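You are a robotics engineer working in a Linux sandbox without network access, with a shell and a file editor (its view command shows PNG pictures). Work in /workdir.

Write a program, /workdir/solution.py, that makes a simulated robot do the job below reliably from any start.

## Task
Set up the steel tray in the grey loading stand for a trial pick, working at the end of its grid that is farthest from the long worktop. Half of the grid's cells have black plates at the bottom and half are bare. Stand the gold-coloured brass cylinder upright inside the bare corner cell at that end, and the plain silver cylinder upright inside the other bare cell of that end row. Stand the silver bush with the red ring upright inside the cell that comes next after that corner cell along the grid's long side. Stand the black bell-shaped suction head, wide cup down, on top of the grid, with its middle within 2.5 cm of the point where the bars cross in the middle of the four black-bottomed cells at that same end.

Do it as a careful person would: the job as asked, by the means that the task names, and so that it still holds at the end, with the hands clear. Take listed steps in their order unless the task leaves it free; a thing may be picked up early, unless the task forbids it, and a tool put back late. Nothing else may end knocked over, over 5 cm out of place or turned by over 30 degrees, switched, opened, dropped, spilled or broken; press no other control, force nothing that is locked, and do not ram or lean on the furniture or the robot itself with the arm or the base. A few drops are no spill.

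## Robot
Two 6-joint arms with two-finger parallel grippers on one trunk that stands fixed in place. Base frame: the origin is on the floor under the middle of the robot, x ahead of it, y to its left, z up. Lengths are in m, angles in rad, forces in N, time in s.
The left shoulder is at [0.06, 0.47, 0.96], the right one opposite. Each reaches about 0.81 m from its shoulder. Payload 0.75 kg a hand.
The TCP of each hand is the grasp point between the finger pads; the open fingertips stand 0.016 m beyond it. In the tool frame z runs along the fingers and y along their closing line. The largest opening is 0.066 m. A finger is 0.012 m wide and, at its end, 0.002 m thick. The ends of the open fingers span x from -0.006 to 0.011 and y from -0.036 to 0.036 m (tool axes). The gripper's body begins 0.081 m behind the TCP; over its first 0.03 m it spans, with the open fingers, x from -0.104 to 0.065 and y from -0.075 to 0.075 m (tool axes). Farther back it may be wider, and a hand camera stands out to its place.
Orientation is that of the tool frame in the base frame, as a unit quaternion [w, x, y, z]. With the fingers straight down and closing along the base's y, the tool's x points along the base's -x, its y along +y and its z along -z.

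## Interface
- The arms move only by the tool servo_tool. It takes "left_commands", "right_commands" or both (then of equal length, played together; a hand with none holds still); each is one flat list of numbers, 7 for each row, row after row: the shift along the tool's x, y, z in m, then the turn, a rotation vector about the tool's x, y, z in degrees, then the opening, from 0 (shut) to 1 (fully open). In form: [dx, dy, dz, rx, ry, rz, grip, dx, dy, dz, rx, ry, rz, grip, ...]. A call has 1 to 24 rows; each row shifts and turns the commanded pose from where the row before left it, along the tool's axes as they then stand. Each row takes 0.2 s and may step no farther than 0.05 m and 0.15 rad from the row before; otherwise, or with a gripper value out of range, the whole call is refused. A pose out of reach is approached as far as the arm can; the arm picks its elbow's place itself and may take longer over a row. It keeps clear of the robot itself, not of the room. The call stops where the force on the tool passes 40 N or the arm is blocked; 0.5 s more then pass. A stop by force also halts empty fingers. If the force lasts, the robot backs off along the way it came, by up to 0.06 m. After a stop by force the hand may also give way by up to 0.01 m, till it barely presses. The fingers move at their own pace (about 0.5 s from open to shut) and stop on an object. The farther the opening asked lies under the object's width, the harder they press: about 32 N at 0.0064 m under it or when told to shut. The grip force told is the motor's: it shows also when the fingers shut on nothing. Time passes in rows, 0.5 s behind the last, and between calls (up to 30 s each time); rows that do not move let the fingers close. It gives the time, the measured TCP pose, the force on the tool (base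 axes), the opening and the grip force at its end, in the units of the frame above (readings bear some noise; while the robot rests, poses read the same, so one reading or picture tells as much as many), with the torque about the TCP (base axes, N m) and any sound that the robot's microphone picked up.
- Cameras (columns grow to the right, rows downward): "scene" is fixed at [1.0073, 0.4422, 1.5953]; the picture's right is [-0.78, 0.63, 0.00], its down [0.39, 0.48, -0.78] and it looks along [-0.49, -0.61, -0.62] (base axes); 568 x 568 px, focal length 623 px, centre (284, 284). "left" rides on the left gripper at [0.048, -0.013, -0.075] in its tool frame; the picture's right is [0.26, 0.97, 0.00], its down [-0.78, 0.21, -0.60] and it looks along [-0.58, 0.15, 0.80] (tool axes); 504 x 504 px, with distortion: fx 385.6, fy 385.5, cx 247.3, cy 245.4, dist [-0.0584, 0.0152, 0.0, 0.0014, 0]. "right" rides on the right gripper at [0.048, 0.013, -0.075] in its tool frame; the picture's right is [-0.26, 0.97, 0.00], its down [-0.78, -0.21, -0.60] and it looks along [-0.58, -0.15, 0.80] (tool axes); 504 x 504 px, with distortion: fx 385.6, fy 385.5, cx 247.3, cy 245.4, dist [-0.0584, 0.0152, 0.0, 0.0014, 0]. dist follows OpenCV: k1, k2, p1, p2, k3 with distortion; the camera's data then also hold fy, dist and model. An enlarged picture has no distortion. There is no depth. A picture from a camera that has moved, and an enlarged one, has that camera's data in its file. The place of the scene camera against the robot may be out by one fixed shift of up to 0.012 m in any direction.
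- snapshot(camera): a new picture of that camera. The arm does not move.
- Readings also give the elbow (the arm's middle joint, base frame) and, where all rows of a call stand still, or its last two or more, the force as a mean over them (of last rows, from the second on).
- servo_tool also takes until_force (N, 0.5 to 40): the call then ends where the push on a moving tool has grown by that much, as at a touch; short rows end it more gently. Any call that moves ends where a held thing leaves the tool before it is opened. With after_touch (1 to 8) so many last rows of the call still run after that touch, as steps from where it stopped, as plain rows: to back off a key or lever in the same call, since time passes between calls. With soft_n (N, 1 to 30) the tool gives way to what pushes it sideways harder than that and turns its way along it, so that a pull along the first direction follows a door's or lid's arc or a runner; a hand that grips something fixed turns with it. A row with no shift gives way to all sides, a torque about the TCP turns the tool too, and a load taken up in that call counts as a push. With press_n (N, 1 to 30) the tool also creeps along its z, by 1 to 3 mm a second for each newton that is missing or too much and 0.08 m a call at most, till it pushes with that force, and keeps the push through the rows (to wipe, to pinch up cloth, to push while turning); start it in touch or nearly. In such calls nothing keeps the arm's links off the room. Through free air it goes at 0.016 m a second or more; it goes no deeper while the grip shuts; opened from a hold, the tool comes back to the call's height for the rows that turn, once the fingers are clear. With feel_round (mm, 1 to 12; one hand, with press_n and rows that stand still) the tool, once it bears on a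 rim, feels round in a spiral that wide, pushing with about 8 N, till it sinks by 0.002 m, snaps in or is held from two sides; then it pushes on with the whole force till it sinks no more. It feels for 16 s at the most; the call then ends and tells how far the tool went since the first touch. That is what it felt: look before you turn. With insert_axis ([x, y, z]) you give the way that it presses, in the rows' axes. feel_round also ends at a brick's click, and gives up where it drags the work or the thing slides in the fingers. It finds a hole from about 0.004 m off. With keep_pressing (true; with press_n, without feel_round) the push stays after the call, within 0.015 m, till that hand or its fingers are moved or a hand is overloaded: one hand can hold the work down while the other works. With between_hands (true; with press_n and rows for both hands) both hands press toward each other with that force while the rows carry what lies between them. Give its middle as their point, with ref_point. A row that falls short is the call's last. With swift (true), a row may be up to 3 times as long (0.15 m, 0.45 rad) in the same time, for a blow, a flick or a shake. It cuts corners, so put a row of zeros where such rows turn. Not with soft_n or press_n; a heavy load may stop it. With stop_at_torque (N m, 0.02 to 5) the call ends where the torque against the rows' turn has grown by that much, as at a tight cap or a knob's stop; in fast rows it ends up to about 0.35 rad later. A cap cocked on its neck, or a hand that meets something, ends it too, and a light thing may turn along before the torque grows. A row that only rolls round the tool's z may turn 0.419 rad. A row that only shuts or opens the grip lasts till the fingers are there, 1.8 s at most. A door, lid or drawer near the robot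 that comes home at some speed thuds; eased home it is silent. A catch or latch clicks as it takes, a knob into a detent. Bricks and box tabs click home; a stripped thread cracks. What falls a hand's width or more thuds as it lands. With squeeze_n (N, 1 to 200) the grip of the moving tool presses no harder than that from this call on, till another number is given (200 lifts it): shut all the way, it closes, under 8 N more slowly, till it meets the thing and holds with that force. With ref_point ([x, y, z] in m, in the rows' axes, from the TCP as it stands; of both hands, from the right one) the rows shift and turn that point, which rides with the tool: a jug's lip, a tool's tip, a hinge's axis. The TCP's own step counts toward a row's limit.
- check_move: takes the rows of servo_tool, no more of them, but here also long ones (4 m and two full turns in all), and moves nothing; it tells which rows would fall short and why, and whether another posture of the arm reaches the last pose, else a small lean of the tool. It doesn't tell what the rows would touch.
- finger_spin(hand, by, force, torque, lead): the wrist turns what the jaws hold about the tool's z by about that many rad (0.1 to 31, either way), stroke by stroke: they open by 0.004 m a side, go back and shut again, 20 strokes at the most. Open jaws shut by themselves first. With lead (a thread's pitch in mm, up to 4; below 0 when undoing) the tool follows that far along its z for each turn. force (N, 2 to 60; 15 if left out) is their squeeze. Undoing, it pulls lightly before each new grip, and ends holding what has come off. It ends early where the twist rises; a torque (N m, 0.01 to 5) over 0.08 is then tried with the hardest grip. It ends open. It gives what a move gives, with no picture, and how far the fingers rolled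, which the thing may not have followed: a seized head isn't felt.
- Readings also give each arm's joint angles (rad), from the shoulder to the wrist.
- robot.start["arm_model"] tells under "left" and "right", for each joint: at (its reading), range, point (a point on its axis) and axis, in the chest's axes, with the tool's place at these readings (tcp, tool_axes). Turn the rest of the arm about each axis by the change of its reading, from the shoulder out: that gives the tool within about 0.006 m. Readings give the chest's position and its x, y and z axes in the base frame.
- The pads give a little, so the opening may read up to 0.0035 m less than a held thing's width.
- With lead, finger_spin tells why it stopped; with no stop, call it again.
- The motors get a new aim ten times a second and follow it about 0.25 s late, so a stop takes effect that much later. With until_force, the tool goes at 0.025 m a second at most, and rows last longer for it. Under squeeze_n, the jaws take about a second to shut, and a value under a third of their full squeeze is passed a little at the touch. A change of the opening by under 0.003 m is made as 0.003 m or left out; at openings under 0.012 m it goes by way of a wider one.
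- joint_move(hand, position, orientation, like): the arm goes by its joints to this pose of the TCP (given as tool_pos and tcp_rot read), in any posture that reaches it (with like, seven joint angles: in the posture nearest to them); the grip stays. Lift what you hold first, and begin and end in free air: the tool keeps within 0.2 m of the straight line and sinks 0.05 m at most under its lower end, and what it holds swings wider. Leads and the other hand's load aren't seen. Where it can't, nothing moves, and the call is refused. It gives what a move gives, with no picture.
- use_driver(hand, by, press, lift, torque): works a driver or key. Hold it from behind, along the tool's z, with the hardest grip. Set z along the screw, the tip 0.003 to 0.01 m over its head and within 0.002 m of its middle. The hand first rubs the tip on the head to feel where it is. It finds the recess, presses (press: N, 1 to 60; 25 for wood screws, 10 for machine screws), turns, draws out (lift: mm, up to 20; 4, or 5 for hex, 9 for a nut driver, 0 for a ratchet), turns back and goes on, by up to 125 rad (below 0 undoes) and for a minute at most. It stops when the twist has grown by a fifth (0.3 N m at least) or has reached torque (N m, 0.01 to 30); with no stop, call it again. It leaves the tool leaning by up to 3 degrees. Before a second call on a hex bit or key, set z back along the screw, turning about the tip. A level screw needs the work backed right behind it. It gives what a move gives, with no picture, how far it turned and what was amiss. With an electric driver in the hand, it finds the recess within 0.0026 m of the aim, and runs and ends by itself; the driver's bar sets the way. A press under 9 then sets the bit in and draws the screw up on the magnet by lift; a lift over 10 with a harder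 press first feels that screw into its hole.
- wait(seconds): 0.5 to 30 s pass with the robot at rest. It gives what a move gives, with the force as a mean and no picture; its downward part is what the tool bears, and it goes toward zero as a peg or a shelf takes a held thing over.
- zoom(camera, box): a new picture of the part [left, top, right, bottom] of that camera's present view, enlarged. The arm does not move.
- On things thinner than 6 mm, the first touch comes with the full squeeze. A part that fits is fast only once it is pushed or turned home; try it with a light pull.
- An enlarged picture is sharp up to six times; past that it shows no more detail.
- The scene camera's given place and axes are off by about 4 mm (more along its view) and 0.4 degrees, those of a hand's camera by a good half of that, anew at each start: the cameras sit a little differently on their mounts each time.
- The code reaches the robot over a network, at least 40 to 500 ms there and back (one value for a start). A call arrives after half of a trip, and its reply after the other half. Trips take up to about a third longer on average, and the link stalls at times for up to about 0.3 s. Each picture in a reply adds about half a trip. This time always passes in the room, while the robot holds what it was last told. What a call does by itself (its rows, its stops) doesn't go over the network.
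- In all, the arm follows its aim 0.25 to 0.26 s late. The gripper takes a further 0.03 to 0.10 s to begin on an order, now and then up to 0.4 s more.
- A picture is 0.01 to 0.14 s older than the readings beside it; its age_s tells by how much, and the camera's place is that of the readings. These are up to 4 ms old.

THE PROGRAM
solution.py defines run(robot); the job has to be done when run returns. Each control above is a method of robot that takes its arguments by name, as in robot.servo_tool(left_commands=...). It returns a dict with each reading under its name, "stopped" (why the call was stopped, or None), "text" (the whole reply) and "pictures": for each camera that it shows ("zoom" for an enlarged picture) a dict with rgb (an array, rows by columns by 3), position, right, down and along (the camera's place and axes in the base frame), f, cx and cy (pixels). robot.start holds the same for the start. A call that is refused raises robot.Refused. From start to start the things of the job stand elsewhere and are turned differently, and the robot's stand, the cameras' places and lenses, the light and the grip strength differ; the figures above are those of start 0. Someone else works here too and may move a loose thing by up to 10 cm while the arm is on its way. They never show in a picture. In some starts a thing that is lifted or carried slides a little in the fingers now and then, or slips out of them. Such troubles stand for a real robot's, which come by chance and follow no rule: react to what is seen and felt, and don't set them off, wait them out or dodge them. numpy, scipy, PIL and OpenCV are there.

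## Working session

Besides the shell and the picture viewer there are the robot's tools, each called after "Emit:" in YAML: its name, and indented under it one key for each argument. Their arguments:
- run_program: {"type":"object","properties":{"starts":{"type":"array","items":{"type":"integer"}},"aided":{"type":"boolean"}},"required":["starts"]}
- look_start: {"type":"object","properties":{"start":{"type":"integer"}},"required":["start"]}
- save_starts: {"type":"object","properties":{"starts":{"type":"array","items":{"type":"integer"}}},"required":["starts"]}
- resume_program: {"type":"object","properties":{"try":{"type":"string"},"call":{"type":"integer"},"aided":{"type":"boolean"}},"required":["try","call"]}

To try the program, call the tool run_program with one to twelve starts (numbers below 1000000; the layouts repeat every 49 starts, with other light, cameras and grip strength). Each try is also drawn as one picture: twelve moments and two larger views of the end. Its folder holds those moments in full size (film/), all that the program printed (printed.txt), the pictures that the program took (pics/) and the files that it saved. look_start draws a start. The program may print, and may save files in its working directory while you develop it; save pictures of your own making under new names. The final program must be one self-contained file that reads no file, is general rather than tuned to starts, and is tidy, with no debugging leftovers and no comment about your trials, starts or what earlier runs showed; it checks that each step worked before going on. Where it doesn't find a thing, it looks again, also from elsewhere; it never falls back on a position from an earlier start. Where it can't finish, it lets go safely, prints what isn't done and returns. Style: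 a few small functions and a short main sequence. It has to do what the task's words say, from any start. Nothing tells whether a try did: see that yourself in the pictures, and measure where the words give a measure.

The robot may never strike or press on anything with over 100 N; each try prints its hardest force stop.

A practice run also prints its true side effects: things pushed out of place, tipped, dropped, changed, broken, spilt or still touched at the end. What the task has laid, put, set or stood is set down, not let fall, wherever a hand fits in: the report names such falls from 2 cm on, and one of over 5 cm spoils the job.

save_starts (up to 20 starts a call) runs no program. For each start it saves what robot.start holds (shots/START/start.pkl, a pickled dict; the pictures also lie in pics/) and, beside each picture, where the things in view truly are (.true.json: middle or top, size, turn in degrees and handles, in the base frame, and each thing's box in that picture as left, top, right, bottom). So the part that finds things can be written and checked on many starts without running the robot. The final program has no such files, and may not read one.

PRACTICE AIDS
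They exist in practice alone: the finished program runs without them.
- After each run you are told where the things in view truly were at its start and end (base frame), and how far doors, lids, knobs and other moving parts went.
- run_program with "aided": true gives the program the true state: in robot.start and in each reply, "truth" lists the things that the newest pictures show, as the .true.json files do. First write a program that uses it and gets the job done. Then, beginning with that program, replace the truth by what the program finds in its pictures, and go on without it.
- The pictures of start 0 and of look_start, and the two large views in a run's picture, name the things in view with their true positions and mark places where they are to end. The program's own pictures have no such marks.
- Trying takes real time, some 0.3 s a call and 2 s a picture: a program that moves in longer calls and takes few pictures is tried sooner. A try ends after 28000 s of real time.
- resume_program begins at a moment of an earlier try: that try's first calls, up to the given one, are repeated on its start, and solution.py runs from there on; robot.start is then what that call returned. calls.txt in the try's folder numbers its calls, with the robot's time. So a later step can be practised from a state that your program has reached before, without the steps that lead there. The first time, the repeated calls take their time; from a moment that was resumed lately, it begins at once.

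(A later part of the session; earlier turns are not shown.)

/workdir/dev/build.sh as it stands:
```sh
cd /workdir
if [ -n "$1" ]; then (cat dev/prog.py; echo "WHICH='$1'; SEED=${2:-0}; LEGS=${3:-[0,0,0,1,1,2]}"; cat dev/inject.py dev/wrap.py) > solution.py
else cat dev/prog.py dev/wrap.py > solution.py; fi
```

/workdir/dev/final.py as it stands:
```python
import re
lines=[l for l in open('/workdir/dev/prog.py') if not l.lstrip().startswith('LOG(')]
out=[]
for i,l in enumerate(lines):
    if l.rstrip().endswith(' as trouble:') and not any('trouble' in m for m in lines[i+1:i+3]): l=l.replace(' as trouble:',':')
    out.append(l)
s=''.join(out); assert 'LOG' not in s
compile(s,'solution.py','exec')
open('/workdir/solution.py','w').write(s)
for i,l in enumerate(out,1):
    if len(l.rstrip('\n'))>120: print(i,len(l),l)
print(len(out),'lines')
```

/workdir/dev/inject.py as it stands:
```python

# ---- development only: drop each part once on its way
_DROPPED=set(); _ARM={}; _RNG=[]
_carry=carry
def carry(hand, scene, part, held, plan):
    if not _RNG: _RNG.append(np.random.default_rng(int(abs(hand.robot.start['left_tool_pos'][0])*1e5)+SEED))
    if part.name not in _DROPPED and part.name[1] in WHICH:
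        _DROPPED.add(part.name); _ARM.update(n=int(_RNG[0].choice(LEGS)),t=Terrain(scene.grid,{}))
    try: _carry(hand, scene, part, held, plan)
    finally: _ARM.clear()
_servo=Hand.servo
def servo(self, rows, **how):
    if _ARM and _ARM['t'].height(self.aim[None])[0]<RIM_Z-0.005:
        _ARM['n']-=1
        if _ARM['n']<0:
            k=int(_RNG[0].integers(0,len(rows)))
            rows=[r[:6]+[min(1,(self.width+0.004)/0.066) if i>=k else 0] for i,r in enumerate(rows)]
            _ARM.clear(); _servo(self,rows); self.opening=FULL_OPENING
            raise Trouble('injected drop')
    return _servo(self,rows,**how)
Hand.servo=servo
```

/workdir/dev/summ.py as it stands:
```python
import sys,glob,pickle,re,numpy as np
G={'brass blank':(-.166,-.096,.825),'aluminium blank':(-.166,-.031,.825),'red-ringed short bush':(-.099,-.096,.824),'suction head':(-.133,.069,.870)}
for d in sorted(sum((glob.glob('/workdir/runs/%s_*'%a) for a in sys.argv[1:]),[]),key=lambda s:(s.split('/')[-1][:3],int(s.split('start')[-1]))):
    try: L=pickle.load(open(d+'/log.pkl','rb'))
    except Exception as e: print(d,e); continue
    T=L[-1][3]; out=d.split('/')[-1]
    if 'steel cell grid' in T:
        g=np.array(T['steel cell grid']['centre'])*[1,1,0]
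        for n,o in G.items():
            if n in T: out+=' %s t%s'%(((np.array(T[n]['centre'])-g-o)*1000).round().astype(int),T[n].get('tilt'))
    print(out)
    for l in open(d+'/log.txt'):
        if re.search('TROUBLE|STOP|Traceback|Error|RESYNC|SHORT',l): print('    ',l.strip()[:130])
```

Emit:
run_program:
  starts: [143]
  aided: true

```text
start 143: the program ran to its end; ended at 477 s after 286 calls; force stops 0; side effects: none; picture: runs/034_start143/film.png
truly, at the start (base frame, m): red-ringed short bush middle [0.491, -0.272, 0.889], turned 6.0 degrees; second outer open grid cell top [0.599, -0.098, 0.795], turned 90.0 degrees; aluminium blank middle [0.704, -0.266, 0.89], turned -168.0 degrees; first inner open grid cell top [0.532, -0.033, 0.795], turned 90.0 degrees; brass blank middle [0.318, -0.225, 0.89], turned -147.0 degrees; first outer open grid cell top [0.532, -0.098, 0.795], turned 90.0 degrees; suction head middle [0.55, 0.27, 0.89], turned -141.0 degrees; steel cell grid middle [0.698, -0.002, 0.817], turned 90.0 degrees; vent button middle [0.55, 0.27, 0.922], slid to -0.0 (shut 0.0, open 0.003); black nest plate middle [0.599, 0.063, 0.8], turned 90.0 degrees
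truly, at the end (base frame, m): red-ringed short bush middle [0.599, -0.092, 0.824], turned 96.0 degrees; second outer open grid cell top [0.599, -0.098, 0.795], turned 90.0 degrees; aluminium blank middle [0.529, -0.024, 0.825], turned -137.0 degrees; brass blank middle [0.532, -0.095, 0.825], turned -158.0 degrees; suction head middle [0.569, 0.063, 0.87], turned -161.0 degrees; steel cell grid middle [0.697, -0.001, 0.817], turned 90.0 degrees
truly, parts that move: vent button slides from 0 (shut) to 3 (open) mm: -0 at the start, -0 to -0 on the way, -0 at the end; sliding carrier plate slides from 0 (shut) to 240 (open) mm: 0 at the start, 0 to 0 on the way, 0 at the end
```

```bash
cd /workdir; cat runs/034_start143/printed.txt | tail -5; python dev/summ.py 034; grep -E "recognise|change|TROUBLE" runs/034_start143/log.txt | awk '$1>280' | cut -c1-120 | head -50
```

```text
034_start143 [1 2 0] t0 [-2  8  0] t0 [1 5 0] t0 [ 5 -5  0] t0
     183.7 #126 STOP stopped in row 4 (right hand): the held thing left the tool; the commanded pose is now the measured one
     183.7 #127 SHORT []
     183.7 #127 TROUBLE (held?) stopped in row 4 (right hand): the held thing left the tool; the commanded pose is now the measured one
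     183.7 #127 TROUBLE stopped in row 4 (right hand): the held thing left the tool; the commanded pose is now the measured one
 283.3 #160 recognise suction head [0.535 0.266 0.89 ] [0.02 0.   1.  ] 0.5502 1
 325.8 #189 recognise brass cylinder [ 0.514 -0.1    0.825] [0.01 0.01 1.  ] 0.7964 1
 325.8 #190 recognise silver cylinder [ 0.512 -0.029  0.825] [0.01 0.02 1.  ] 0.7552 1
 325.8 #191 recognise red-ringed bush [ 0.498 -0.286  0.877] [-0.31  0.95 -0.  ] 0.5137 1
 325.8 #192 recognise suction head [0.535 0.266 0.89 ] [0.02 0.   1.  ] 0.5545 1
 334.7 #195 recognise red-ringed bush [ 0.496 -0.283  0.878] [-0.33  0.94  0.02] 0.501 1
 334.7 #195 recognise red-ringed bush [ 0.491 -0.288  0.877] [ 0.58  0.52 -0.63] 0.3141 0
 334.7 #195 recognise red-ringed bush [ 0.496 -0.275  0.871] [-0.6  -0.53  0.6 ] 0.2979 0.6928
 334.7 #195 recognise red-ringed bush [ 0.489 -0.281  0.88 ] [ 0.25  0.89 -0.37] 0.2763 0
 334.7 #195 recognise red-ringed bush [ 0.496 -0.283  0.878] [-0.33  0.94  0.02] 0.5043 1
 334.7 #195 recognise red-ringed bush [ 0.492 -0.287  0.876] [ 0.52  0.51 -0.68] 0.3681 0
 334.7 #195 recognise red-ringed bush [ 0.493 -0.271  0.872] [-0.57 -0.53  0.62] 0.2698 0.62
 334.7 #195 recognise red-ringed bush [ 0.492 -0.281  0.878] [ 0.32  0.85 -0.42] 0.2863 0.07882
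 362.3 #208 recognise suction head [0.535 0.266 0.89 ] [0.02 0.   1.  ] 0.5635 1
 404.2 #236 recognise brass cylinder [ 0.514 -0.1    0.825] [0.01 0.01 1.  ] 0.7949 1
 404.2 #237 recognise silver cylinder [ 0.512 -0.029  0.825] [0.01 0.02 1.  ] 0.7621 1
 404.2 #238 recognise red-ringed bush [ 0.582 -0.097  0.825] [ 0.01 -0.01  1.  ] 0.4931 1
 404.2 #239 recognise suction head [0.535 0.266 0.89 ] [0.02 0.   1.  ] 0.57 1
 462.2 #279 recognise brass cylinder [ 0.514 -0.1    0.825] [0.01 0.01 1.  ] 0.787 1
 462.2 #280 recognise silver cylinder [ 0.512 -0.029  0.825] [0.   0.01 1.  ] 0.4188 0
 469.5 #283 recognise silver cylinder [ 0.516 -0.03   0.824] [ 0.02 -0.01  1.  ] 0.6829 1
 475.1 #286 recognise red-ringed bush [ 0.582 -0.097  0.825] [ 0.01 -0.01  1.  ] 0.4656 1
 475.1 #287 recognise suction head [0.552 0.058 0.87 ] [0.01 0.   1.  ] 0.6327 1
```

```bash
cd /workdir; cp dev/prog.py dev/prog_v6.py; python dev/final.py; wc -l solution.py; grep -n -E "LOG|open\(|truth|pickle|import " solution.py; python -m pyflakes solution.py 2>&1 | head
```

```text
1079 lines
1079 solution.py
7:import itertools
8:from collections import Counter, defaultdict, namedtuple
9:from functools import partial
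11:import cv2
12:import numpy as np
13:from scipy.spatial.transform import Rotation
python3.13: No module named pyflakes
```

Emit:
run_program:
  starts: [145,146,147,148,149,150,151,152,153,154,155,156]

```text
start 145: the program ran to its end; ended at 243 s after 186 calls; force stops 0; side effects: none; picture: runs/035_start145/film.png
truly, at the start (base frame, m): red-ringed short bush middle [0.515, -0.263, 0.889], turned 83.0 degrees; second outer open grid cell top [0.599, -0.098, 0.795], turned 90.0 degrees; aluminium blank middle [0.649, -0.259, 0.89], turned 105.0 degrees; first inner open grid cell top [0.532, -0.033, 0.795], turned 90.0 degrees; brass blank middle [0.391, -0.246, 0.89], turned 52.0 degrees; first outer open grid cell top [0.532, -0.098, 0.795], turned 90.0 degrees; suction head middle [0.517, 0.268, 0.89], turned 84.0 degrees; steel cell grid middle [0.698, -0.002, 0.817], turned 90.0 degrees; vent button middle [0.517, 0.268, 0.922], slid to -0.0 (shut 0.0, open 0.003); black nest plate middle [0.599, 0.063, 0.8], turned 90.0 degrees
truly, at the end (base frame, m): red-ringed short bush middle [0.603, -0.095, 0.824], turned 90.0 degrees; second outer open grid cell top [0.599, -0.098, 0.795], turned 90.0 degrees; aluminium blank middle [0.535, -0.03, 0.825], turned 125.0 degrees; first inner open grid cell top [0.532, -0.033, 0.795], turned 90.0 degrees; brass blank middle [0.534, -0.097, 0.825], turned 50.0 degrees; first outer open grid cell top [0.532, -0.098, 0.795], turned 90.0 degrees; suction head middle [0.572, 0.057, 0.87], turned 67.0 degrees; steel cell grid middle [0.698, -0.001, 0.817], turned 90.0 degrees
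truly, parts that move: vent button slides from 0 (shut) to 3 (open) mm: -0 at the start, -0 to -0 on the way, -0 at the end; sliding carrier plate slides from 0 (shut) to 240 (open) mm: 0 at the start, 0 to 0 on the way, 0 at the end

start 146: the program ran to its end; ended at 987 s after 595 calls; force stops 0; side effects: none; picture: runs/035_start146/film.png
truly, at the start (base frame, m): red-ringed short bush middle [0.51, -0.296, 0.889], turned -22.0 degrees; second outer open grid cell top [0.599, -0.098, 0.795], turned 90.0 degrees; aluminium blank middle [0.66, -0.271, 0.89], turned 149.0 degrees; first inner open grid cell top [0.532, -0.033, 0.795], turned 90.0 degrees; brass blank middle [0.405, -0.29, 0.89], turned 139.0 degrees; first outer open grid cell top [0.532, -0.098, 0.795], turned 90.0 degrees; suction head middle [0.473, 0.262, 0.89], turned 10.0 degrees; steel cell grid middle [0.698, -0.002, 0.817], turned 90.0 degrees; vent button middle [0.473, 0.262, 0.922], slid to -0.0 (shut 0.0, open 0.003); black nest plate middle [0.599, 0.063, 0.8], turned 90.0 degrees
truly, at the end (base frame, m): red-ringed short bush middle [0.602, -0.101, 0.824], turned -2.0 degrees; second outer open grid cell top [0.599, -0.101, 0.795], turned 90.0 degrees; aluminium blank middle [0.535, -0.038, 0.825], turned -165.0 degrees; first inner open grid cell top [0.532, -0.036, 0.795], turned 90.0 degrees; brass blank middle [0.535, -0.1, 0.825], turned 142.0 degrees; first outer open grid cell top [0.532, -0.101, 0.795], turned 90.0 degrees; suction head middle [0.566, 0.058, 0.87], turned 0.0 degrees; steel cell grid middle [0.696, -0.005, 0.817], turned 91.0 degrees
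truly, parts that move: vent button slides from 0 (shut) to 3 (open) mm: -0 at the start, -0 to -0 on the way, -0 at the end; sliding carrier plate slides from 0 (shut) to 240 (open) mm: 0 at the start, 0 to 0.1 on the way, 0 at the end

start 147: the program ran to its end; ended at 229 s after 183 calls; force stops 0; side effects: none; picture: runs/035_start147/film.png
truly, at the start (base frame, m): red-ringed short bush middle [0.434, -0.343, 0.889], turned 173.0 degrees; second outer open grid cell top [0.599, -0.148, 0.795], turned 90.0 degrees; aluminium blank middle [0.663, -0.313, 0.89], turned 127.0 degrees; brass blank middle [0.313, -0.244, 0.89], turned -85.0 degrees; suction head middle [0.544, 0.213, 0.89], turned 63.0 degrees; steel cell grid middle [0.698, -0.052, 0.817], turned 90.0 degrees; vent button middle [0.544, 0.213, 0.922], slid to -0.0 (shut 0.0, open 0.003); black nest plate middle [0.599, 0.013, 0.8], turned 90.0 degrees
truly, at the end (base frame, m): red-ringed short bush middle [0.6, -0.148, 0.824], turned -178.0 degrees; second outer open grid cell top [0.599, -0.148, 0.795], turned 90.0 degrees; aluminium blank middle [0.535, -0.081, 0.825], turned 158.0 degrees; brass blank middle [0.535, -0.146, 0.825], turned -96.0 degrees; suction head middle [0.568, 0.014, 0.87], turned 52.0 degrees; steel cell grid middle [0.698, -0.052, 0.817], turned 90.0 degrees
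truly, parts that move: vent button slides from 0 (shut) to 3 (open) mm: -0 at the start, -0 to -0 on the way, -0 at the end; sliding carrier plate slides from 0 (shut) to 240 (open) mm: 0 at the start, 0 to 0 on the way, 0 at the end

start 148: the program ran to its end; ended at 240 s after 185 calls; force stops 0; side effects: none; picture: runs/035_start148/film.png
truly, at the start (base frame, m): red-ringed short bush middle [0.496, -0.329, 0.889], turned 121.0 degrees; second outer open grid cell top [0.599, -0.148, 0.795], turned 90.0 degrees; aluminium blank middle [0.695, -0.295, 0.89], turned 39.0 degrees; first inner open grid cell top [0.532, -0.083, 0.795], turned 90.0 degrees; brass blank middle [0.34, -0.289, 0.89], turned 41.0 degrees; first outer open grid cell top [0.532, -0.148, 0.795], turned 90.0 degrees; suction head middle [0.537, 0.207, 0.89], turned 40.0 degrees; steel cell grid middle [0.698, -0.051, 0.817], turned 90.0 degrees; vent button middle [0.537, 0.207, 0.922], slid to -0.0 (shut 0.0, open 0.003); black nest plate middle [0.599, 0.014, 0.8], turned 90.0 degrees
truly, at the end (base frame, m): red-ringed short bush middle [0.603, -0.147, 0.824], turned 132.0 degrees; second outer open grid cell top [0.599, -0.148, 0.795], turned 90.0 degrees; aluminium blank middle [0.536, -0.084, 0.825], turned 60.0 degrees; first inner open grid cell top [0.532, -0.083, 0.795], turned 90.0 degrees; brass blank middle [0.534, -0.147, 0.825], turned 40.0 degrees; first outer open grid cell top [0.532, -0.148, 0.795], turned 90.0 degrees; suction head middle [0.568, 0.013, 0.87], turned 30.0 degrees; steel cell grid middle [0.697, -0.052, 0.817], turned 90.0 degrees; disc deburrer plug middle [0.657, 0.603, 0.912], turned 90.0 degrees
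truly, parts that move: vent button slides from 0 (shut) to 3 (open) mm: -0 at the start, -0 to -0 on the way, -0 at the end; sliding carrier plate slides from 0 (shut) to 240 (open) mm: 0 at the start, 0 to 0 on the way, 0 at the end

start 149: the program ran to its end; ended at 265 s after 194 calls; force stops 0; side effects: none; picture: runs/035_start149/film.png
truly, at the start (base frame, m): red-ringed short bush middle [0.445, -0.296, 0.889], turned 58.0 degrees; second outer open grid cell top [0.599, -0.098, 0.795], turned 90.0 degrees; aluminium blank middle [0.583, -0.301, 0.89], turned 106.0 degrees; first inner open grid cell top [0.532, -0.033, 0.795], turned 90.0 degrees; brass blank middle [0.35, -0.233, 0.89], turned 175.0 degrees; first outer open grid cell top [0.532, -0.098, 0.795], turned 90.0 degrees; suction head middle [0.535, 0.265, 0.89], turned 37.0 degrees; steel cell grid middle [0.698, -0.001, 0.817], turned 90.0 degrees; vent button middle [0.535, 0.265, 0.922], slid to -0.0 (shut 0.0, open 0.003); black nest plate middle [0.599, 0.064, 0.8], turned 90.0 degrees
truly, at the end (base frame, m): red-ringed short bush middle [0.604, -0.097, 0.824], turned 67.0 degrees; second outer open grid cell top [0.599, -0.098, 0.795], turned 90.0 degrees; aluminium blank middle [0.532, -0.031, 0.825], turned 126.0 degrees; first inner open grid cell top [0.532, -0.033, 0.795], turned 90.0 degrees; brass blank middle [0.534, -0.098, 0.825], turned 175.0 degrees; first outer open grid cell top [0.532, -0.098, 0.795], turned 90.0 degrees; suction head middle [0.567, 0.062, 0.87], turned 17.0 degrees; steel cell grid middle [0.698, -0.001, 0.817], turned 90.0 degrees
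truly, parts that move: vent button slides from 0 (shut) to 3 (open) mm: -0 at the start, -0 to -0 on the way, -0 at the end; sliding carrier plate slides from 0 (shut) to 240 (open) mm: 0 at the start, 0 to 0 on the way, 0 at the end

start 150: the program ran to its end; ended at 237 s after 188 calls; force stops 0; side effects: none; picture: runs/035_start150/film.png
truly, at the start (base frame, m): red-ringed short bush middle [0.5, -0.239, 0.889], turned -87.0 degrees; second outer open grid cell top [0.649, -0.098, 0.795], turned 90.0 degrees; aluminium blank middle [0.573, -0.281, 0.89], turned -129.0 degrees; first inner open grid cell top [0.582, -0.033, 0.795], turned 90.0 degrees; brass blank middle [0.433, -0.262, 0.89], turned 25.0 degrees; first outer open grid cell top [0.582, -0.098, 0.795], turned 90.0 degrees; suction head middle [0.519, 0.257, 0.89], turned 4.0 degrees; steel cell grid middle [0.748, -0.002, 0.817], turned 90.0 degrees; vent button middle [0.519, 0.257, 0.922], slid to -0.0 (shut 0.0, open 0.003)
truly, at the end (base frame, m): red-ringed short bush middle [0.651, -0.097, 0.824], turned -75.0 degrees; second outer open grid cell top [0.649, -0.098, 0.795], turned 90.0 degrees; aluminium blank middle [0.584, -0.031, 0.825], turned -98.0 degrees; brass blank middle [0.583, -0.096, 0.825], turned 35.0 degrees; first outer open grid cell top [0.582, -0.098, 0.795], turned 90.0 degrees; suction head middle [0.615, 0.064, 0.87], turned 7.0 degrees; steel cell grid middle [0.747, -0.002, 0.817], turned 90.0 degrees
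truly, parts that move: vent button slides from 0 (shut) to 3 (open) mm: -0 at the start, -0 to -0 on the way, -0 at the end; sliding carrier plate slides from 0 (shut) to 240 (open) mm: 0 at the start, 0 to 0 on the way, 0 at the end

start 151: the program ran to its end; ended at 292 s after 196 calls; force stops 0; side effects: none; picture: runs/035_start151/film.png
truly, at the start (base frame, m): red-ringed short bush middle [0.438, -0.261, 0.889], turned -7.0 degrees; second outer open grid cell top [0.599, -0.098, 0.795], turned 90.0 degrees; aluminium blank middle [0.539, -0.271, 0.89], turned 23.0 degrees; first inner open grid cell top [0.532, -0.033, 0.795], turned 90.0 degrees; brass blank middle [0.314, -0.271, 0.89], turned 134.0 degrees; first outer open grid cell top [0.532, -0.098, 0.795], turned 90.0 degrees; suction head middle [0.597, 0.273, 0.89], turned 74.0 degrees; steel cell grid middle [0.698, -0.002, 0.817], turned 90.0 degrees; vent button middle [0.597, 0.273, 0.922], slid to -0.0 (shut 0.0, open 0.003); black nest plate middle [0.599, 0.063, 0.8], turned 90.0 degrees
truly, at the end (base frame, m): red-ringed short bush middle [0.6, -0.099, 0.824], turned -11.0 degrees; second outer open grid cell top [0.599, -0.098, 0.795], turned 90.0 degrees; aluminium blank middle [0.534, -0.033, 0.825], turned 43.0 degrees; brass blank middle [0.534, -0.096, 0.825], turned 138.0 degrees; first outer open grid cell top [0.532, -0.098, 0.795], turned 90.0 degrees; suction head middle [0.57, 0.061, 0.87], turned 53.0 degrees; steel cell grid middle [0.697, -0.002, 0.817], turned 90.0 degrees
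truly, parts that move: vent button slides from 0 (shut) to 3 (open) mm: -0 at the start, -0 to -0 on the way, -0 at the end; sliding carrier plate slides from 0 (shut) to 240 (open) mm: 0 at the start, 0 to 0 on the way, 0 at the end

start 152: the program ran to its end; ended at 326 s after 206 calls; force stops 0; side effects: none; picture: runs/035_start152/film.png
truly, at the start (base frame, m): red-ringed short bush middle [0.498, -0.204, 0.889], turned 114.0 degrees; second outer open grid cell top [0.599, -0.048, 0.795], turned 90.0 degrees; aluminium blank middle [0.672, -0.218, 0.89], turned -152.0 degrees; first inner open grid cell top [0.532, 0.017, 0.795], turned 90.0 degrees; brass blank middle [0.412, -0.212, 0.89], turned 7.0 degrees; first outer open grid cell top [0.532, -0.048, 0.795], turned 90.0 degrees; suction head middle [0.558, 0.336, 0.89], turned -120.0 degrees; steel cell grid middle [0.698, 0.048, 0.817], turned 90.0 degrees; vent button middle [0.558, 0.336, 0.922], slid to -0.0 (shut 0.0, open 0.003); black nest plate middle [0.599, 0.113, 0.8], turned 90.0 degrees
truly, at the end (base frame, m): red-ringed short bush middle [0.599, -0.044, 0.824], turned 114.0 degrees; second outer open grid cell top [0.599, -0.048, 0.795], turned 90.0 degrees; aluminium blank middle [0.528, 0.018, 0.825], turned -121.0 degrees; first inner open grid cell top [0.532, 0.017, 0.795], turned 90.0 degrees; brass blank middle [0.525, -0.044, 0.825], turned 6.0 degrees; suction head middle [0.572, 0.111, 0.87], turned -140.0 degrees; steel cell grid middle [0.699, 0.048, 0.817], turned 90.0 degrees; vent button middle [0.572, 0.111, 0.902], slid to -0.0 (shut 0.0, open 0.003)
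truly, parts that move: vent button slides from 0 (shut) to 3 (open) mm: -0 at the start, -0 to -0 on the way, -0 at the end; sliding carrier plate slides from 0 (shut) to 240 (open) mm: 0 at the start, 0 to 0.1 on the way, 0.1 at the end

start 153: the program ran to its end; ended at 246 s after 191 calls; force stops 0; side effects: none; picture: runs/035_start153/film.png
truly, at the start (base frame, m): red-ringed short bush middle [0.612, -0.244, 0.889], turned -103.0 degrees; second outer open grid cell top [0.599, -0.048, 0.795], turned 90.0 degrees; aluminium blank middle [0.555, -0.189, 0.89], turned 93.0 degrees; first inner open grid cell top [0.532, 0.017, 0.795], turned 90.0 degrees; brass blank middle [0.336, -0.102, 0.89], turned 38.0 degrees; first outer open grid cell top [0.532, -0.048, 0.795], turned 90.0 degrees; suction head middle [0.423, 0.318, 0.89], turned 65.0 degrees; steel cell grid middle [0.698, 0.048, 0.817], turned 90.0 degrees; vent button middle [0.423, 0.318, 0.922], slid to -0.0 (shut 0.0, open 0.003); black nest plate middle [0.599, 0.113, 0.8], turned 90.0 degrees
truly, at the end (base frame, m): red-ringed short bush middle [0.598, -0.048, 0.824], turned -83.0 degrees; second outer open grid cell top [0.599, -0.048, 0.795], turned 90.0 degrees; aluminium blank middle [0.531, 0.019, 0.825], turned 113.0 degrees; first inner open grid cell top [0.532, 0.017, 0.795], turned 90.0 degrees; brass blank middle [0.532, -0.046, 0.825], turned 28.0 degrees; first outer open grid cell top [0.532, -0.048, 0.795], turned 90.0 degrees; suction head middle [0.566, 0.111, 0.87], turned 45.0 degrees; steel cell grid middle [0.696, 0.048, 0.817], turned 90.0 degrees
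truly, parts that move: vent button slides from 0 (shut) to 3 (open) mm: -0 at the start, -0 to -0 on the way, -0 at the end; sliding carrier plate slides from 0 (shut) to 240 (open) mm: 0 at the start, 0 to 0 on the way, 0 at the end

start 154: the program ran to its end; ended at 255 s after 192 calls; force stops 0; side effects: none; picture: runs/035_start154/film.png
truly, at the start (base frame, m): red-ringed short bush middle [0.528, -0.253, 0.889], turned -177.0 degrees; second outer open grid cell top [0.649, -0.098, 0.795], turned 90.0 degrees; aluminium blank middle [0.65, -0.246, 0.89], turned -36.0 degrees; first inner open grid cell top [0.582, -0.033, 0.795], turned 90.0 degrees; brass blank middle [0.416, -0.247, 0.89], turned -73.0 degrees; first outer open grid cell top [0.582, -0.098, 0.795], turned 90.0 degrees; suction head middle [0.579, 0.264, 0.89], turned -103.0 degrees; steel cell grid middle [0.748, -0.001, 0.817], turned 90.0 degrees; vent button middle [0.579, 0.264, 0.922], slid to -0.0 (shut 0.0, open 0.003)
truly, at the end (base frame, m): red-ringed short bush middle [0.652, -0.1, 0.824], turned -156.0 degrees; aluminium blank middle [0.585, -0.033, 0.825], turned -35.0 degrees; first inner open grid cell top [0.582, -0.033, 0.795], turned 90.0 degrees; brass blank middle [0.583, -0.099, 0.825], turned -62.0 degrees; suction head middle [0.615, 0.061, 0.87], turned -114.0 degrees; steel cell grid middle [0.746, -0.002, 0.817], turned 90.0 degrees
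truly, parts that move: vent button slides from 0 (shut) to 3 (open) mm: -0 at the start, -0 to -0 on the way, -0 at the end; sliding carrier plate slides from 0 (shut) to 240 (open) mm: 0 at the start, 0 to 0 on the way, 0 at the end

start 155: the program ran to its end; ended at 251 s after 191 calls; force stops 0; side effects: none; picture: runs/035_start155/film.png
truly, at the start (base frame, m): red-ringed short bush middle [0.506, -0.277, 0.889], turned -166.0 degrees; second outer open grid cell top [0.649, -0.098, 0.795], turned 90.0 degrees; aluminium blank middle [0.592, -0.279, 0.89], turned 145.0 degrees; first inner open grid cell top [0.582, -0.033, 0.795], turned 90.0 degrees; brass blank middle [0.366, -0.221, 0.89], turned -16.0 degrees; first outer open grid cell top [0.582, -0.098, 0.795], turned 90.0 degrees; suction head middle [0.551, 0.279, 0.89], turned 166.0 degrees; steel cell grid middle [0.748, -0.002, 0.817], turned 90.0 degrees; vent button middle [0.551, 0.279, 0.922], slid to -0.0 (shut 0.0, open 0.003)
truly, at the end (base frame, m): red-ringed short bush middle [0.651, -0.098, 0.824], turned -146.0 degrees; second outer open grid cell top [0.649, -0.098, 0.795], turned 90.0 degrees; aluminium blank middle [0.585, -0.032, 0.825], turned 155.0 degrees; brass blank middle [0.582, -0.097, 0.825], turned -17.0 degrees; first outer open grid cell top [0.582, -0.098, 0.795], turned 90.0 degrees; suction head middle [0.617, 0.062, 0.87], turned 157.0 degrees; steel cell grid middle [0.747, -0.002, 0.817], turned 90.0 degrees
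truly, parts that move: vent button slides from 0 (shut) to 3 (open) mm: -0 at the start, -0 to -0 on the way, -0 at the end; sliding carrier plate slides from 0 (shut) to 240 (open) mm: 0 at the start, 0 to 0 on the way, 0 at the end

start 156: the program ran to its end; ended at 535 s after 315 calls; force stops 0; side effects: none; picture: runs/035_start156/film.png
truly, at the start (base frame, m): red-ringed short bush middle [0.498, -0.243, 0.889], turned 151.0 degrees; second outer open grid cell top [0.649, -0.098, 0.795], turned 90.0 degrees; aluminium blank middle [0.662, -0.299, 0.89], turned -143.0 degrees; first inner open grid cell top [0.582, -0.033, 0.795], turned 90.0 degrees; brass blank middle [0.433, -0.295, 0.89], turned -117.0 degrees; first outer open grid cell top [0.582, -0.098, 0.795], turned 90.0 degrees; suction head middle [0.562, 0.258, 0.89], turned -148.0 degrees; steel cell grid middle [0.748, -0.001, 0.817], turned 90.0 degrees; vent button middle [0.562, 0.258, 0.922], slid to -0.0 (shut 0.0, open 0.003)
truly, at the end (base frame, m): red-ringed short bush middle [0.651, -0.094, 0.824], turned 145.0 degrees; second outer open grid cell top [0.649, -0.098, 0.795], turned 90.0 degrees; aluminium blank middle [0.586, -0.031, 0.825], turned -128.0 degrees; first inner open grid cell top [0.582, -0.033, 0.795], turned 90.0 degrees; brass blank middle [0.583, -0.098, 0.825], turned -118.0 degrees; first outer open grid cell top [0.582, -0.098, 0.795], turned 90.0 degrees; suction head middle [0.618, 0.064, 0.87], turned 134.0 degrees; steel cell grid middle [0.748, -0.001, 0.817], turned 90.0 degrees
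truly, parts that move: vent button slides from 0 (shut) to 3 (open) mm: -0 at the start, -0 to -0 on the way, -0 at the end; sliding carrier plate slides from 0 (shut) to 240 (open) mm: 0 at the start, 0 to 0 on the way, 0 at the end
```

```bash
cd /workdir; for d in runs/035_*; do echo "$d: printed=[$(cat $d/printed.txt | tr '\n' ';' | cut -c1-200)] slips=$(grep -c 'left the tool' $d/calls.txt)"; done; head -5 runs/035_start146/calls.txt; grep -v -E "^[0-9]+ [0-9.]+ s (servo_tool|zoom|snapshot)$" runs/035_start146/calls.txt | head; grep -v -E "^[0-9]+ [0-9.]+ s (servo_tool|zoom|snapshot)$" runs/035_start156/calls.txt | head
python - <<'E'
import numpy as np
ends={145:((.572,.057),(.698,-.001)),146:((.566,.058),(.696,-.005)),147:((.568,.014),(.698,-.052)),148:((.568,.013),(.697,-.052)),149:((.567,.062),(.698,-.001)),150:((.615,.064),(.747,-.002)),151:((.57,.061),(.697,-.002)),152:((.572,.111),(.699,.048)),153:((.566,.111),(.696,.048)),154:((.615,.061),(.746,-.002)),155:((.617,.062),(.747,-.002)),156:((.618,.064),(.748,-.001))}
for k,(h,g) in ends.items(): print(k, round(1000*np.linalg.norm(np.array(h)-np.array(g)-[-.133,.069])), end='; ')
E
```

```text
runs/035_start145: printed=[] slips=0
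runs/035_start146: printed=[] slips=0
runs/035_start147: printed=[] slips=0
runs/035_start148: printed=[] slips=0
runs/035_start149: printed=[] slips=0
runs/035_start150: printed=[] slips=0
runs/035_start151: printed=[] slips=0
runs/035_start152: printed=[] slips=0
runs/035_start153: printed=[] slips=0
runs/035_start154: printed=[] slips=0
runs/035_start155: printed=[] slips=0
runs/035_start156: printed=[] slips=0
1 2.6 s servo_tool
2 5.1 s servo_tool
3 5.3 s snapshot
4 8.2 s zoom
5 10.0 s snapshot
145 13; 146 7; 147 4; 148 6; 149 6; 150 3; 151 8; 152 8; 153 7; 154 6; 155 6; 156 5; 
```

View /workdir/runs/035_start146/film.png

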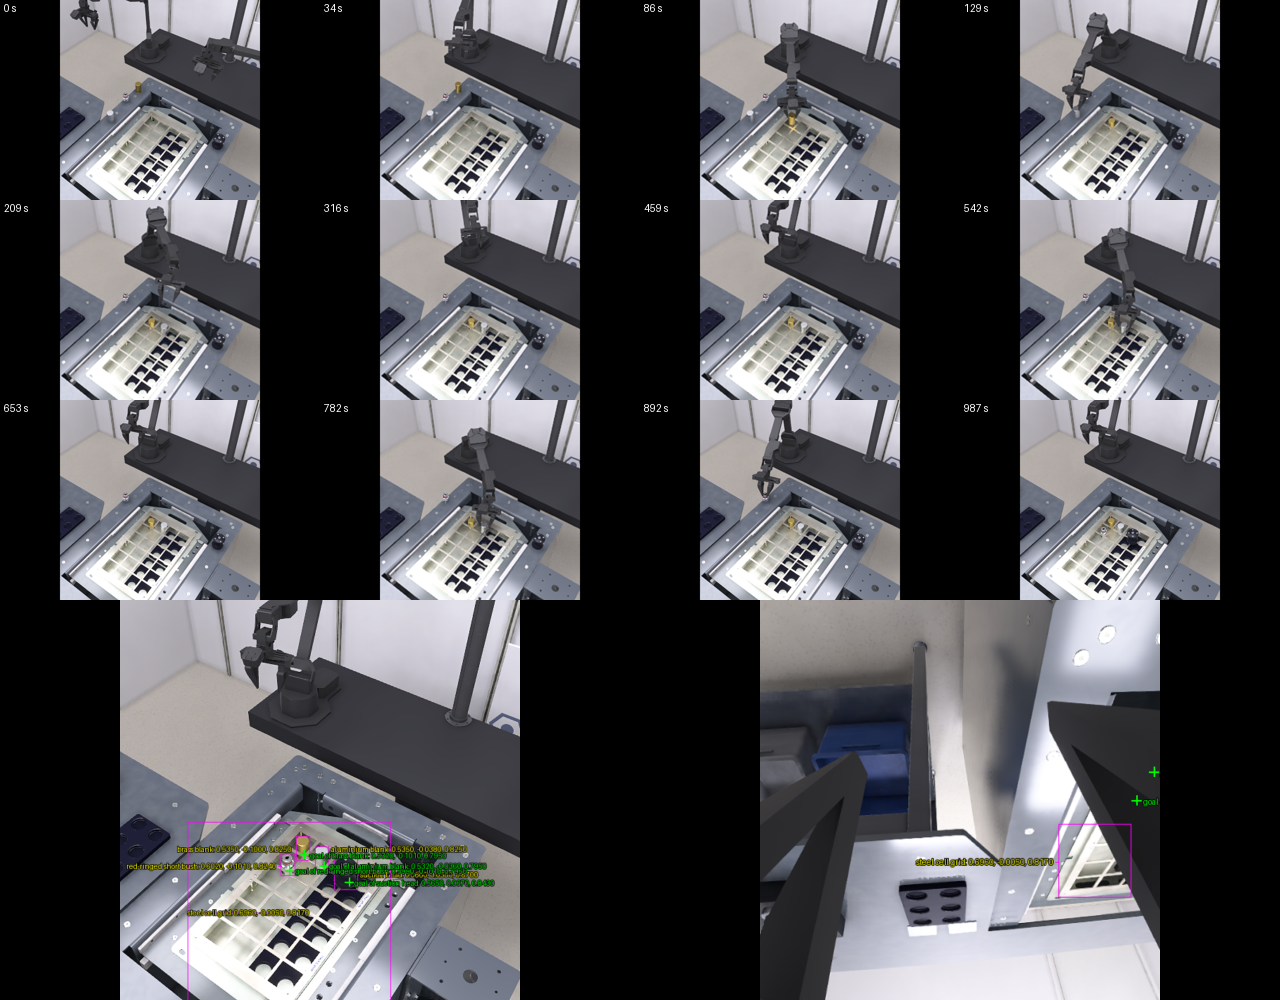

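```bash
cd /workdir; cp solution.py dev/final_v6.py; sh dev/build.sh; ls runs/035_start146/pics | grep png | tr '\n' ' ' | cut -c1-1500
```

```text
000_left.png 000_right.png 000_scene.png 004_scene.png 005_zoom.png 006_scene.png 007_scene.png 008_zoom.png 009_zoom.png 010_zoom.png 011_zoom.png 013_zoom.png 014_zoom.png 015_zoom.png 019_right.png 024_right.png 026_right.png 031_scene.png 032_zoom.png 033_zoom.png 034_zoom.png 035_zoom.png 037_zoom.png 041_right.png 043_right.png 048_right.png 049_scene.png 050_zoom.png 051_zoom.png 052_zoom.png 057_right.png 068_right.png 088_scene.png 089_zoom.png 090_zoom.png 091_zoom.png 092_zoom.png 096_right.png 098_right.png 102_right.png 103_scene.png 104_zoom.png 105_zoom.png 107_right.png 125_scene.png 126_zoom.png 127_zoom.png 128_zoom.png 129_zoom.png 130_zoom.png 131_zoom.png 133_zoom.png 134_zoom.png 136_zoom.png 137_zoom.png 139_zoom.png 140_zoom.png 142_zoom.png 145_right.png 149_right.png 151_right.png 168_scene.png 169_zoom.png 170_zoom.png 171_zoom.png 172_zoom.png 175_right.png 179_right.png 181_right.png 197_scene.png 198_zoom.png 199_zoom.png 202_right.png 204_zoom.png 205_zoom.png 206_zoom.png 208_zoom.png 209_zoom.png 212_right.png 216_right.png 219_right.png 222_right.png 224_zoom.png 225_zoom.png 226_zoom.png 230_right.png 233_right.png 236_right.png 252_scene.png 253_zoom.png 254_zoom.png 255_zoom.png 256_zoom.png 259_right.png 263_right.png 269_scene.png 270_zoom.png 271_zoom.png 272_zoom.png 273_zoom.png 274_zoom.png 275_zoom.png 276_zoom.png 279_right.png 283_right.png 286_right.png 289_right.png 291_zoom.png 292_zoom.png 293_zoom.png 294_zoom.png 295_zoom.pn
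```

Emit:
run_program:
  starts: [146,156]
  aided: true

```text
start 146: the program ran to its end; ended at 250 s after 188 calls; force stops 0; side effects: none; picture: runs/036_start146/film.png
truly, at the start (base frame, m): red-ringed short bush middle [0.51, -0.296, 0.889], turned -22.0 degrees; second outer open grid cell top [0.599, -0.098, 0.795], turned 90.0 degrees; aluminium blank middle [0.66, -0.271, 0.89], turned 149.0 degrees; first inner open grid cell top [0.532, -0.033, 0.795], turned 90.0 degrees; brass blank middle [0.405, -0.29, 0.89], turned 139.0 degrees; first outer open grid cell top [0.532, -0.098, 0.795], turned 90.0 degrees; suction head middle [0.473, 0.262, 0.89], turned 10.0 degrees; steel cell grid middle [0.698, -0.002, 0.817], turned 90.0 degrees; vent button middle [0.473, 0.262, 0.922], slid to -0.0 (shut 0.0, open 0.003); black nest plate middle [0.599, 0.063, 0.8], turned 90.0 degrees
truly, at the end (base frame, m): red-ringed short bush middle [0.604, -0.097, 0.824], turned -11.0 degrees; second outer open grid cell top [0.599, -0.098, 0.795], turned 90.0 degrees; aluminium blank middle [0.538, -0.031, 0.825], turned 172.0 degrees; first inner open grid cell top [0.532, -0.033, 0.795], turned 90.0 degrees; brass blank middle [0.534, -0.098, 0.825], turned 147.0 degrees; first outer open grid cell top [0.532, -0.098, 0.795], turned 90.0 degrees; suction head middle [0.57, 0.061, 0.87], turned -1.0 degrees; steel cell grid middle [0.698, -0.002, 0.817], turned 90.0 degrees
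truly, parts that move: vent button slides from 0 (shut) to 3 (open) mm: -0 at the start, -0 to -0 on the way, -0 at the end; sliding carrier plate slides from 0 (shut) to 240 (open) mm: 0 at the start, 0 to 0 on the way, 0 at the end

start 156: the program ran to its end; ended at 282 s after 227 calls; force stops 0; side effects: none; picture: runs/036_start156/film.png
truly, at the start (base frame, m): red-ringed short bush middle [0.498, -0.243, 0.889], turned 151.0 degrees; second outer open grid cell top [0.649, -0.098, 0.795], turned 90.0 degrees; aluminium blank middle [0.662, -0.299, 0.89], turned -143.0 degrees; first inner open grid cell top [0.582, -0.033, 0.795], turned 90.0 degrees; brass blank middle [0.433, -0.295, 0.89], turned -117.0 degrees; first outer open grid cell top [0.582, -0.098, 0.795], turned 90.0 degrees; suction head middle [0.562, 0.258, 0.89], turned -148.0 degrees; steel cell grid middle [0.748, -0.001, 0.817], turned 90.0 degrees; vent button middle [0.562, 0.258, 0.922], slid to -0.0 (shut 0.0, open 0.003)
truly, at the end (base frame, m): red-ringed short bush middle [0.653, -0.096, 0.824], turned 143.0 degrees; second outer open grid cell top [0.649, -0.098, 0.795], turned 90.0 degrees; aluminium blank middle [0.586, -0.031, 0.825], turned -128.0 degrees; first inner open grid cell top [0.582, -0.033, 0.795], turned 90.0 degrees; brass blank middle [0.584, -0.098, 0.825], turned -116.0 degrees; first outer open grid cell top [0.582, -0.098, 0.795], turned 90.0 degrees; suction head middle [0.618, 0.063, 0.87], turned -168.0 degrees; steel cell grid middle [0.749, -0.002, 0.817], turned 90.0 degrees
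truly, parts that move: vent button slides from 0 (shut) to 3 (open) mm: -0 at the start, -0 to -0 on the way, -0 at the end; sliding carrier plate slides from 0 (shut) to 240 (open) mm: 0 at the start, 0 to 0 on the way, 0 at the end
```

```bash
cd /workdir; cat > dev/mont.py <<'E'
import sys
from PIL import Image, ImageDraw
run=sys.argv[1]; names=sys.argv[2:]
S=380; n=len(names); cols=4; rows=(n+cols-1)//cols
o=Image.new('RGB',(S*cols,S*rows))
for i,nm in enumerate(names):
    m=Image.open(f'/workdir/runs/{run}/pics/{nm}.png').convert('RGB').resize((S,S))
    ImageDraw.Draw(m).text((4,4),nm,fill=(255,0,255))
    o.paste(m,(S*(i%cols),S*(i//cols)))
o.save('/workdir/view/a.png')
E
python dev/mont.py 035_start146 107_right 125_scene 127_zoom 145_right 151_right 168_scene 170_zoom 175_right 181_right 199_zoom 202_right 212_right; ls runs/035_start146/pics | grep png | tr '\n' ' ' | cut -c1500-4500; sed -n 88,112p runs/035_start146/calls.txt | tr '\n' ';'
```

```text
ng 296_zoom.png 298_zoom.png 299_zoom.png 302_right.png 306_right.png 308_right.png 328_scene.png 329_zoom.png 330_zoom.png 331_zoom.png 332_zoom.png 335_right.png 338_right.png 340_right.png 359_scene.png 360_zoom.png 361_zoom.png 364_right.png 366_zoom.png 367_zoom.png 368_zoom.png 369_zoom.png 370_zoom.png 373_right.png 377_right.png 380_right.png 383_right.png 385_zoom.png 386_zoom.png 387_zoom.png 390_right.png 394_right.png 396_right.png 409_scene.png 410_zoom.png 411_zoom.png 412_zoom.png 413_zoom.png 416_right.png 419_right.png 421_right.png 441_scene.png 442_zoom.png 443_zoom.png 446_right.png 448_zoom.png 449_zoom.png 450_zoom.png 451_zoom.png 452_zoom.png 455_right.png 458_right.png 461_right.png 465_right.png 467_zoom.png 468_zoom.png 469_zoom.png 472_right.png 475_right.png 477_right.png 492_scene.png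 493_zoom.png 494_zoom.png 495_zoom.png 496_zoom.png 499_right.png 502_right.png 504_right.png 510_right.png 511_scene.png 512_zoom.png 513_zoom.png 514_right.png 515_right.png 528_right.png 531_right.png 537_right.png 554_scene.png 555_zoom.png 556_zoom.png 557_zoom.png 558_zoom.png 561_right.png 563_right.png 568_right.png 569_scene.png 570_zoom.png 572_right.png 579_right.png 595_scene.png 596_zoom.png 597_zoom.png 598_zoom.png 599_zoom.png 602_left.png 605_left.png 607_left.png 610_left.png 611_scene.png 614_left.png 622_left.png 638_scene.png 639_zoom.png 640_zoom.png 641_zoom.png 642_zoom.png 
88 125.8 s servo_tool;89 126.0 s snapshot;90 128.0 s servo_tool;91 129.2 s servo_tool;92 130.5 s servo_tool;93 131.9 s servo_tool;94 133.4 s servo_tool;95 134.7 s servo_tool;96 135.9 s servo_tool;97 138.1 s servo_tool;98 138.9 s servo_tool;99 139.9 s servo_tool;100 141.2 s servo_tool;101 142.8 s servo_tool;102 143.7 s servo_tool;103 146.8 s servo_tool;104 146.9 s snapshot;105 147.5 s zoom;106 148.7 s zoom;107 151.2 s zoom;108 152.5 s zoom;109 153.8 s zoom;110 155.1 s zoom;111 156.5 s zoom;112 164.0 s zoom;
```

View /workdir/view/a.png

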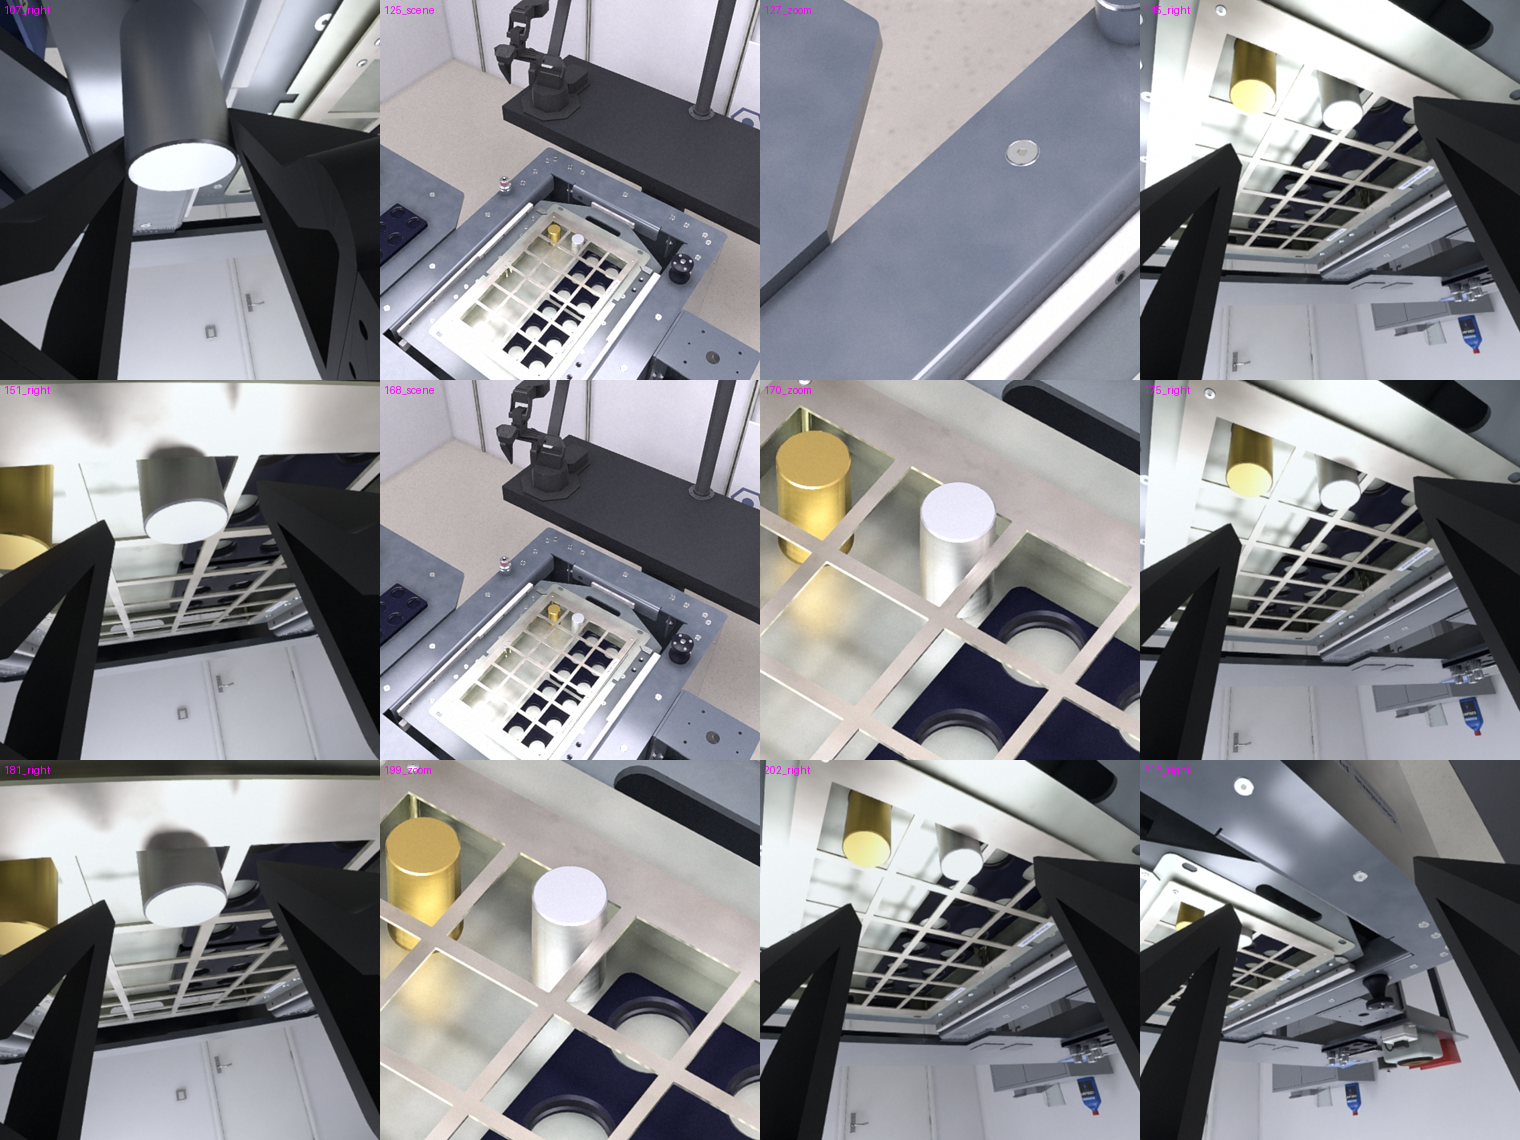

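```bash
cd /workdir; cat dev/build.sh; ls dev; cat dev/wrap*.py 2>/dev/null | head -150
```

```text
cd /workdir
if [ -n "$1" ]; then (cat dev/prog.py; echo "WHICH='$1'; SEED=${2:-0}; LEGS=${3:-[0,0,0,1,1,2]}"; cat dev/inject.py dev/wrap.py) > solution.py
else cat dev/prog.py dev/wrap.py > solution.py; fi
aided1.py
build.sh
buildr.sh
c1.py
c2.py
c3.py
c4.py
c5.py
common.py
d1.py
d2.py
d3.py
d4.py
d5.py
d6.py
d7.py
d8.py
d9.py
drop.py
ev.sh
final.py
final_1.py
final_v6.py
inject.py
lg.sh
mont.py
p1.py
p2.py
p3.py
p4.py
prog.py
prog_v1.py
prog_v2.py
prog_v3.py
prog_v4.py
prog_v5.py
prog_v6.py
r1.py
replay.py
resume.py
s1.py
s2.py
st1.py
st2.py
summ.py
t1.py
t10.py
t11.py
t2.py
t3.py
t4.py
t5.py
t6.py
t7.py
t8.py
t9.py
vis.py
wrap.py
x1.py
x2.py


# ---- development wrapper (not part of the final program)
import pickle as _pk, time as _time, traceback as _tb
_LOG=[]; _TXT=[]; _T={}; _NOW=[0.0]
def _fmt(a):
    if isinstance(a,np.ndarray): return str((a*1000).round(1) if np.abs(a).max()<0.09 else a.round(3))
    if isinstance(a,(float,np.floating)): return '%.4g'%a
    return str(a)
def LOG(*a):
    _TXT.append('%6.1f #%d '%(_NOW[0],len(_LOG))+' '.join(_fmt(x) for x in a))
class _Proxy:
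    def __init__(s,r):
        s._r=r; s.Refused=r.Refused; s.start=s._note('start',{},r.start)
    def _note(s,n,k,rep):
        _NOW[0]=rep.get('time',_NOW[0])
        for t in rep.get('truth',[]) or []:
            o=_T.get(t['name'])
            if o and 'centre' in t and t['name'] in ('steel cell grid','brass blank','aluminium blank','red-ringed short bush','suction head') and np.abs(np.subtract(o['centre'],t['centre'])).max()>0.0015: LOG('   truth',t['name'][:9],t['centre'],t.get('tilt'))
            _T[t['name']]=t
        if rep.get('stopped'): LOG('STOP',rep['stopped'])
        _LOG.append((n,k,{a:({c:{x:y for x,y in p.items() if x!='rgb'} for c,p in b.items()} if a=='pictures' else b) for a,b in rep.items()},dict(_T)))
        return {a:b for a,b in rep.items() if a!='truth'}
    def __getattr__(s,n):
        f=getattr(s._r,n)
        return lambda **k: s._note(n,k,f(**k))
_run=run
def run(robot):
    try: _run(_Proxy(robot))
    except Exception: _TXT.append(_tb.format_exc()); raise
    finally:
        _pk.dump(_LOG,open('log.pkl','wb')); open('log.txt','w').write('\n'.join(_TXT)+'\n')
```

```bash
cd /workdir; cat dev/buildr.sh dev/resume.py
```

```text
cd /workdir; (cat dev/prog.py; echo "TRY='$1'; ONLY=$2"; cat dev/resume.py dev/wrap.py) > solution.py

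# ---- development only: go on from an earlier try
import pickle as _p, json as _j, glob as _g
_OLD=_p.load(open('/workdir/runs/%s/log.pkl'%TRY,'rb'))
_hinit=Hand.__init__
def _h(self,robot,side):
    now=robot.start; robot.start=_OLD[0][2]; _hinit(self,robot,side); robot.start=now
    self.read(robot.wait(seconds=0.5)); self.command=self.reading
Hand.__init__=_h
_sinit=Scene.__init__
def _s(self,robot):
    _sinit(self,robot)
    f=sorted(_g.glob('/workdir/runs/%s/pics/*scene.png'%TRY))[2]
    self.before=self.view(dict(self.whole.picture,rgb=cv2.imread(f)[...,::-1]))
Scene.__init__=_s
_fp=find_parts
PARTS=tuple(PARTS[k] for k in ONLY)
```

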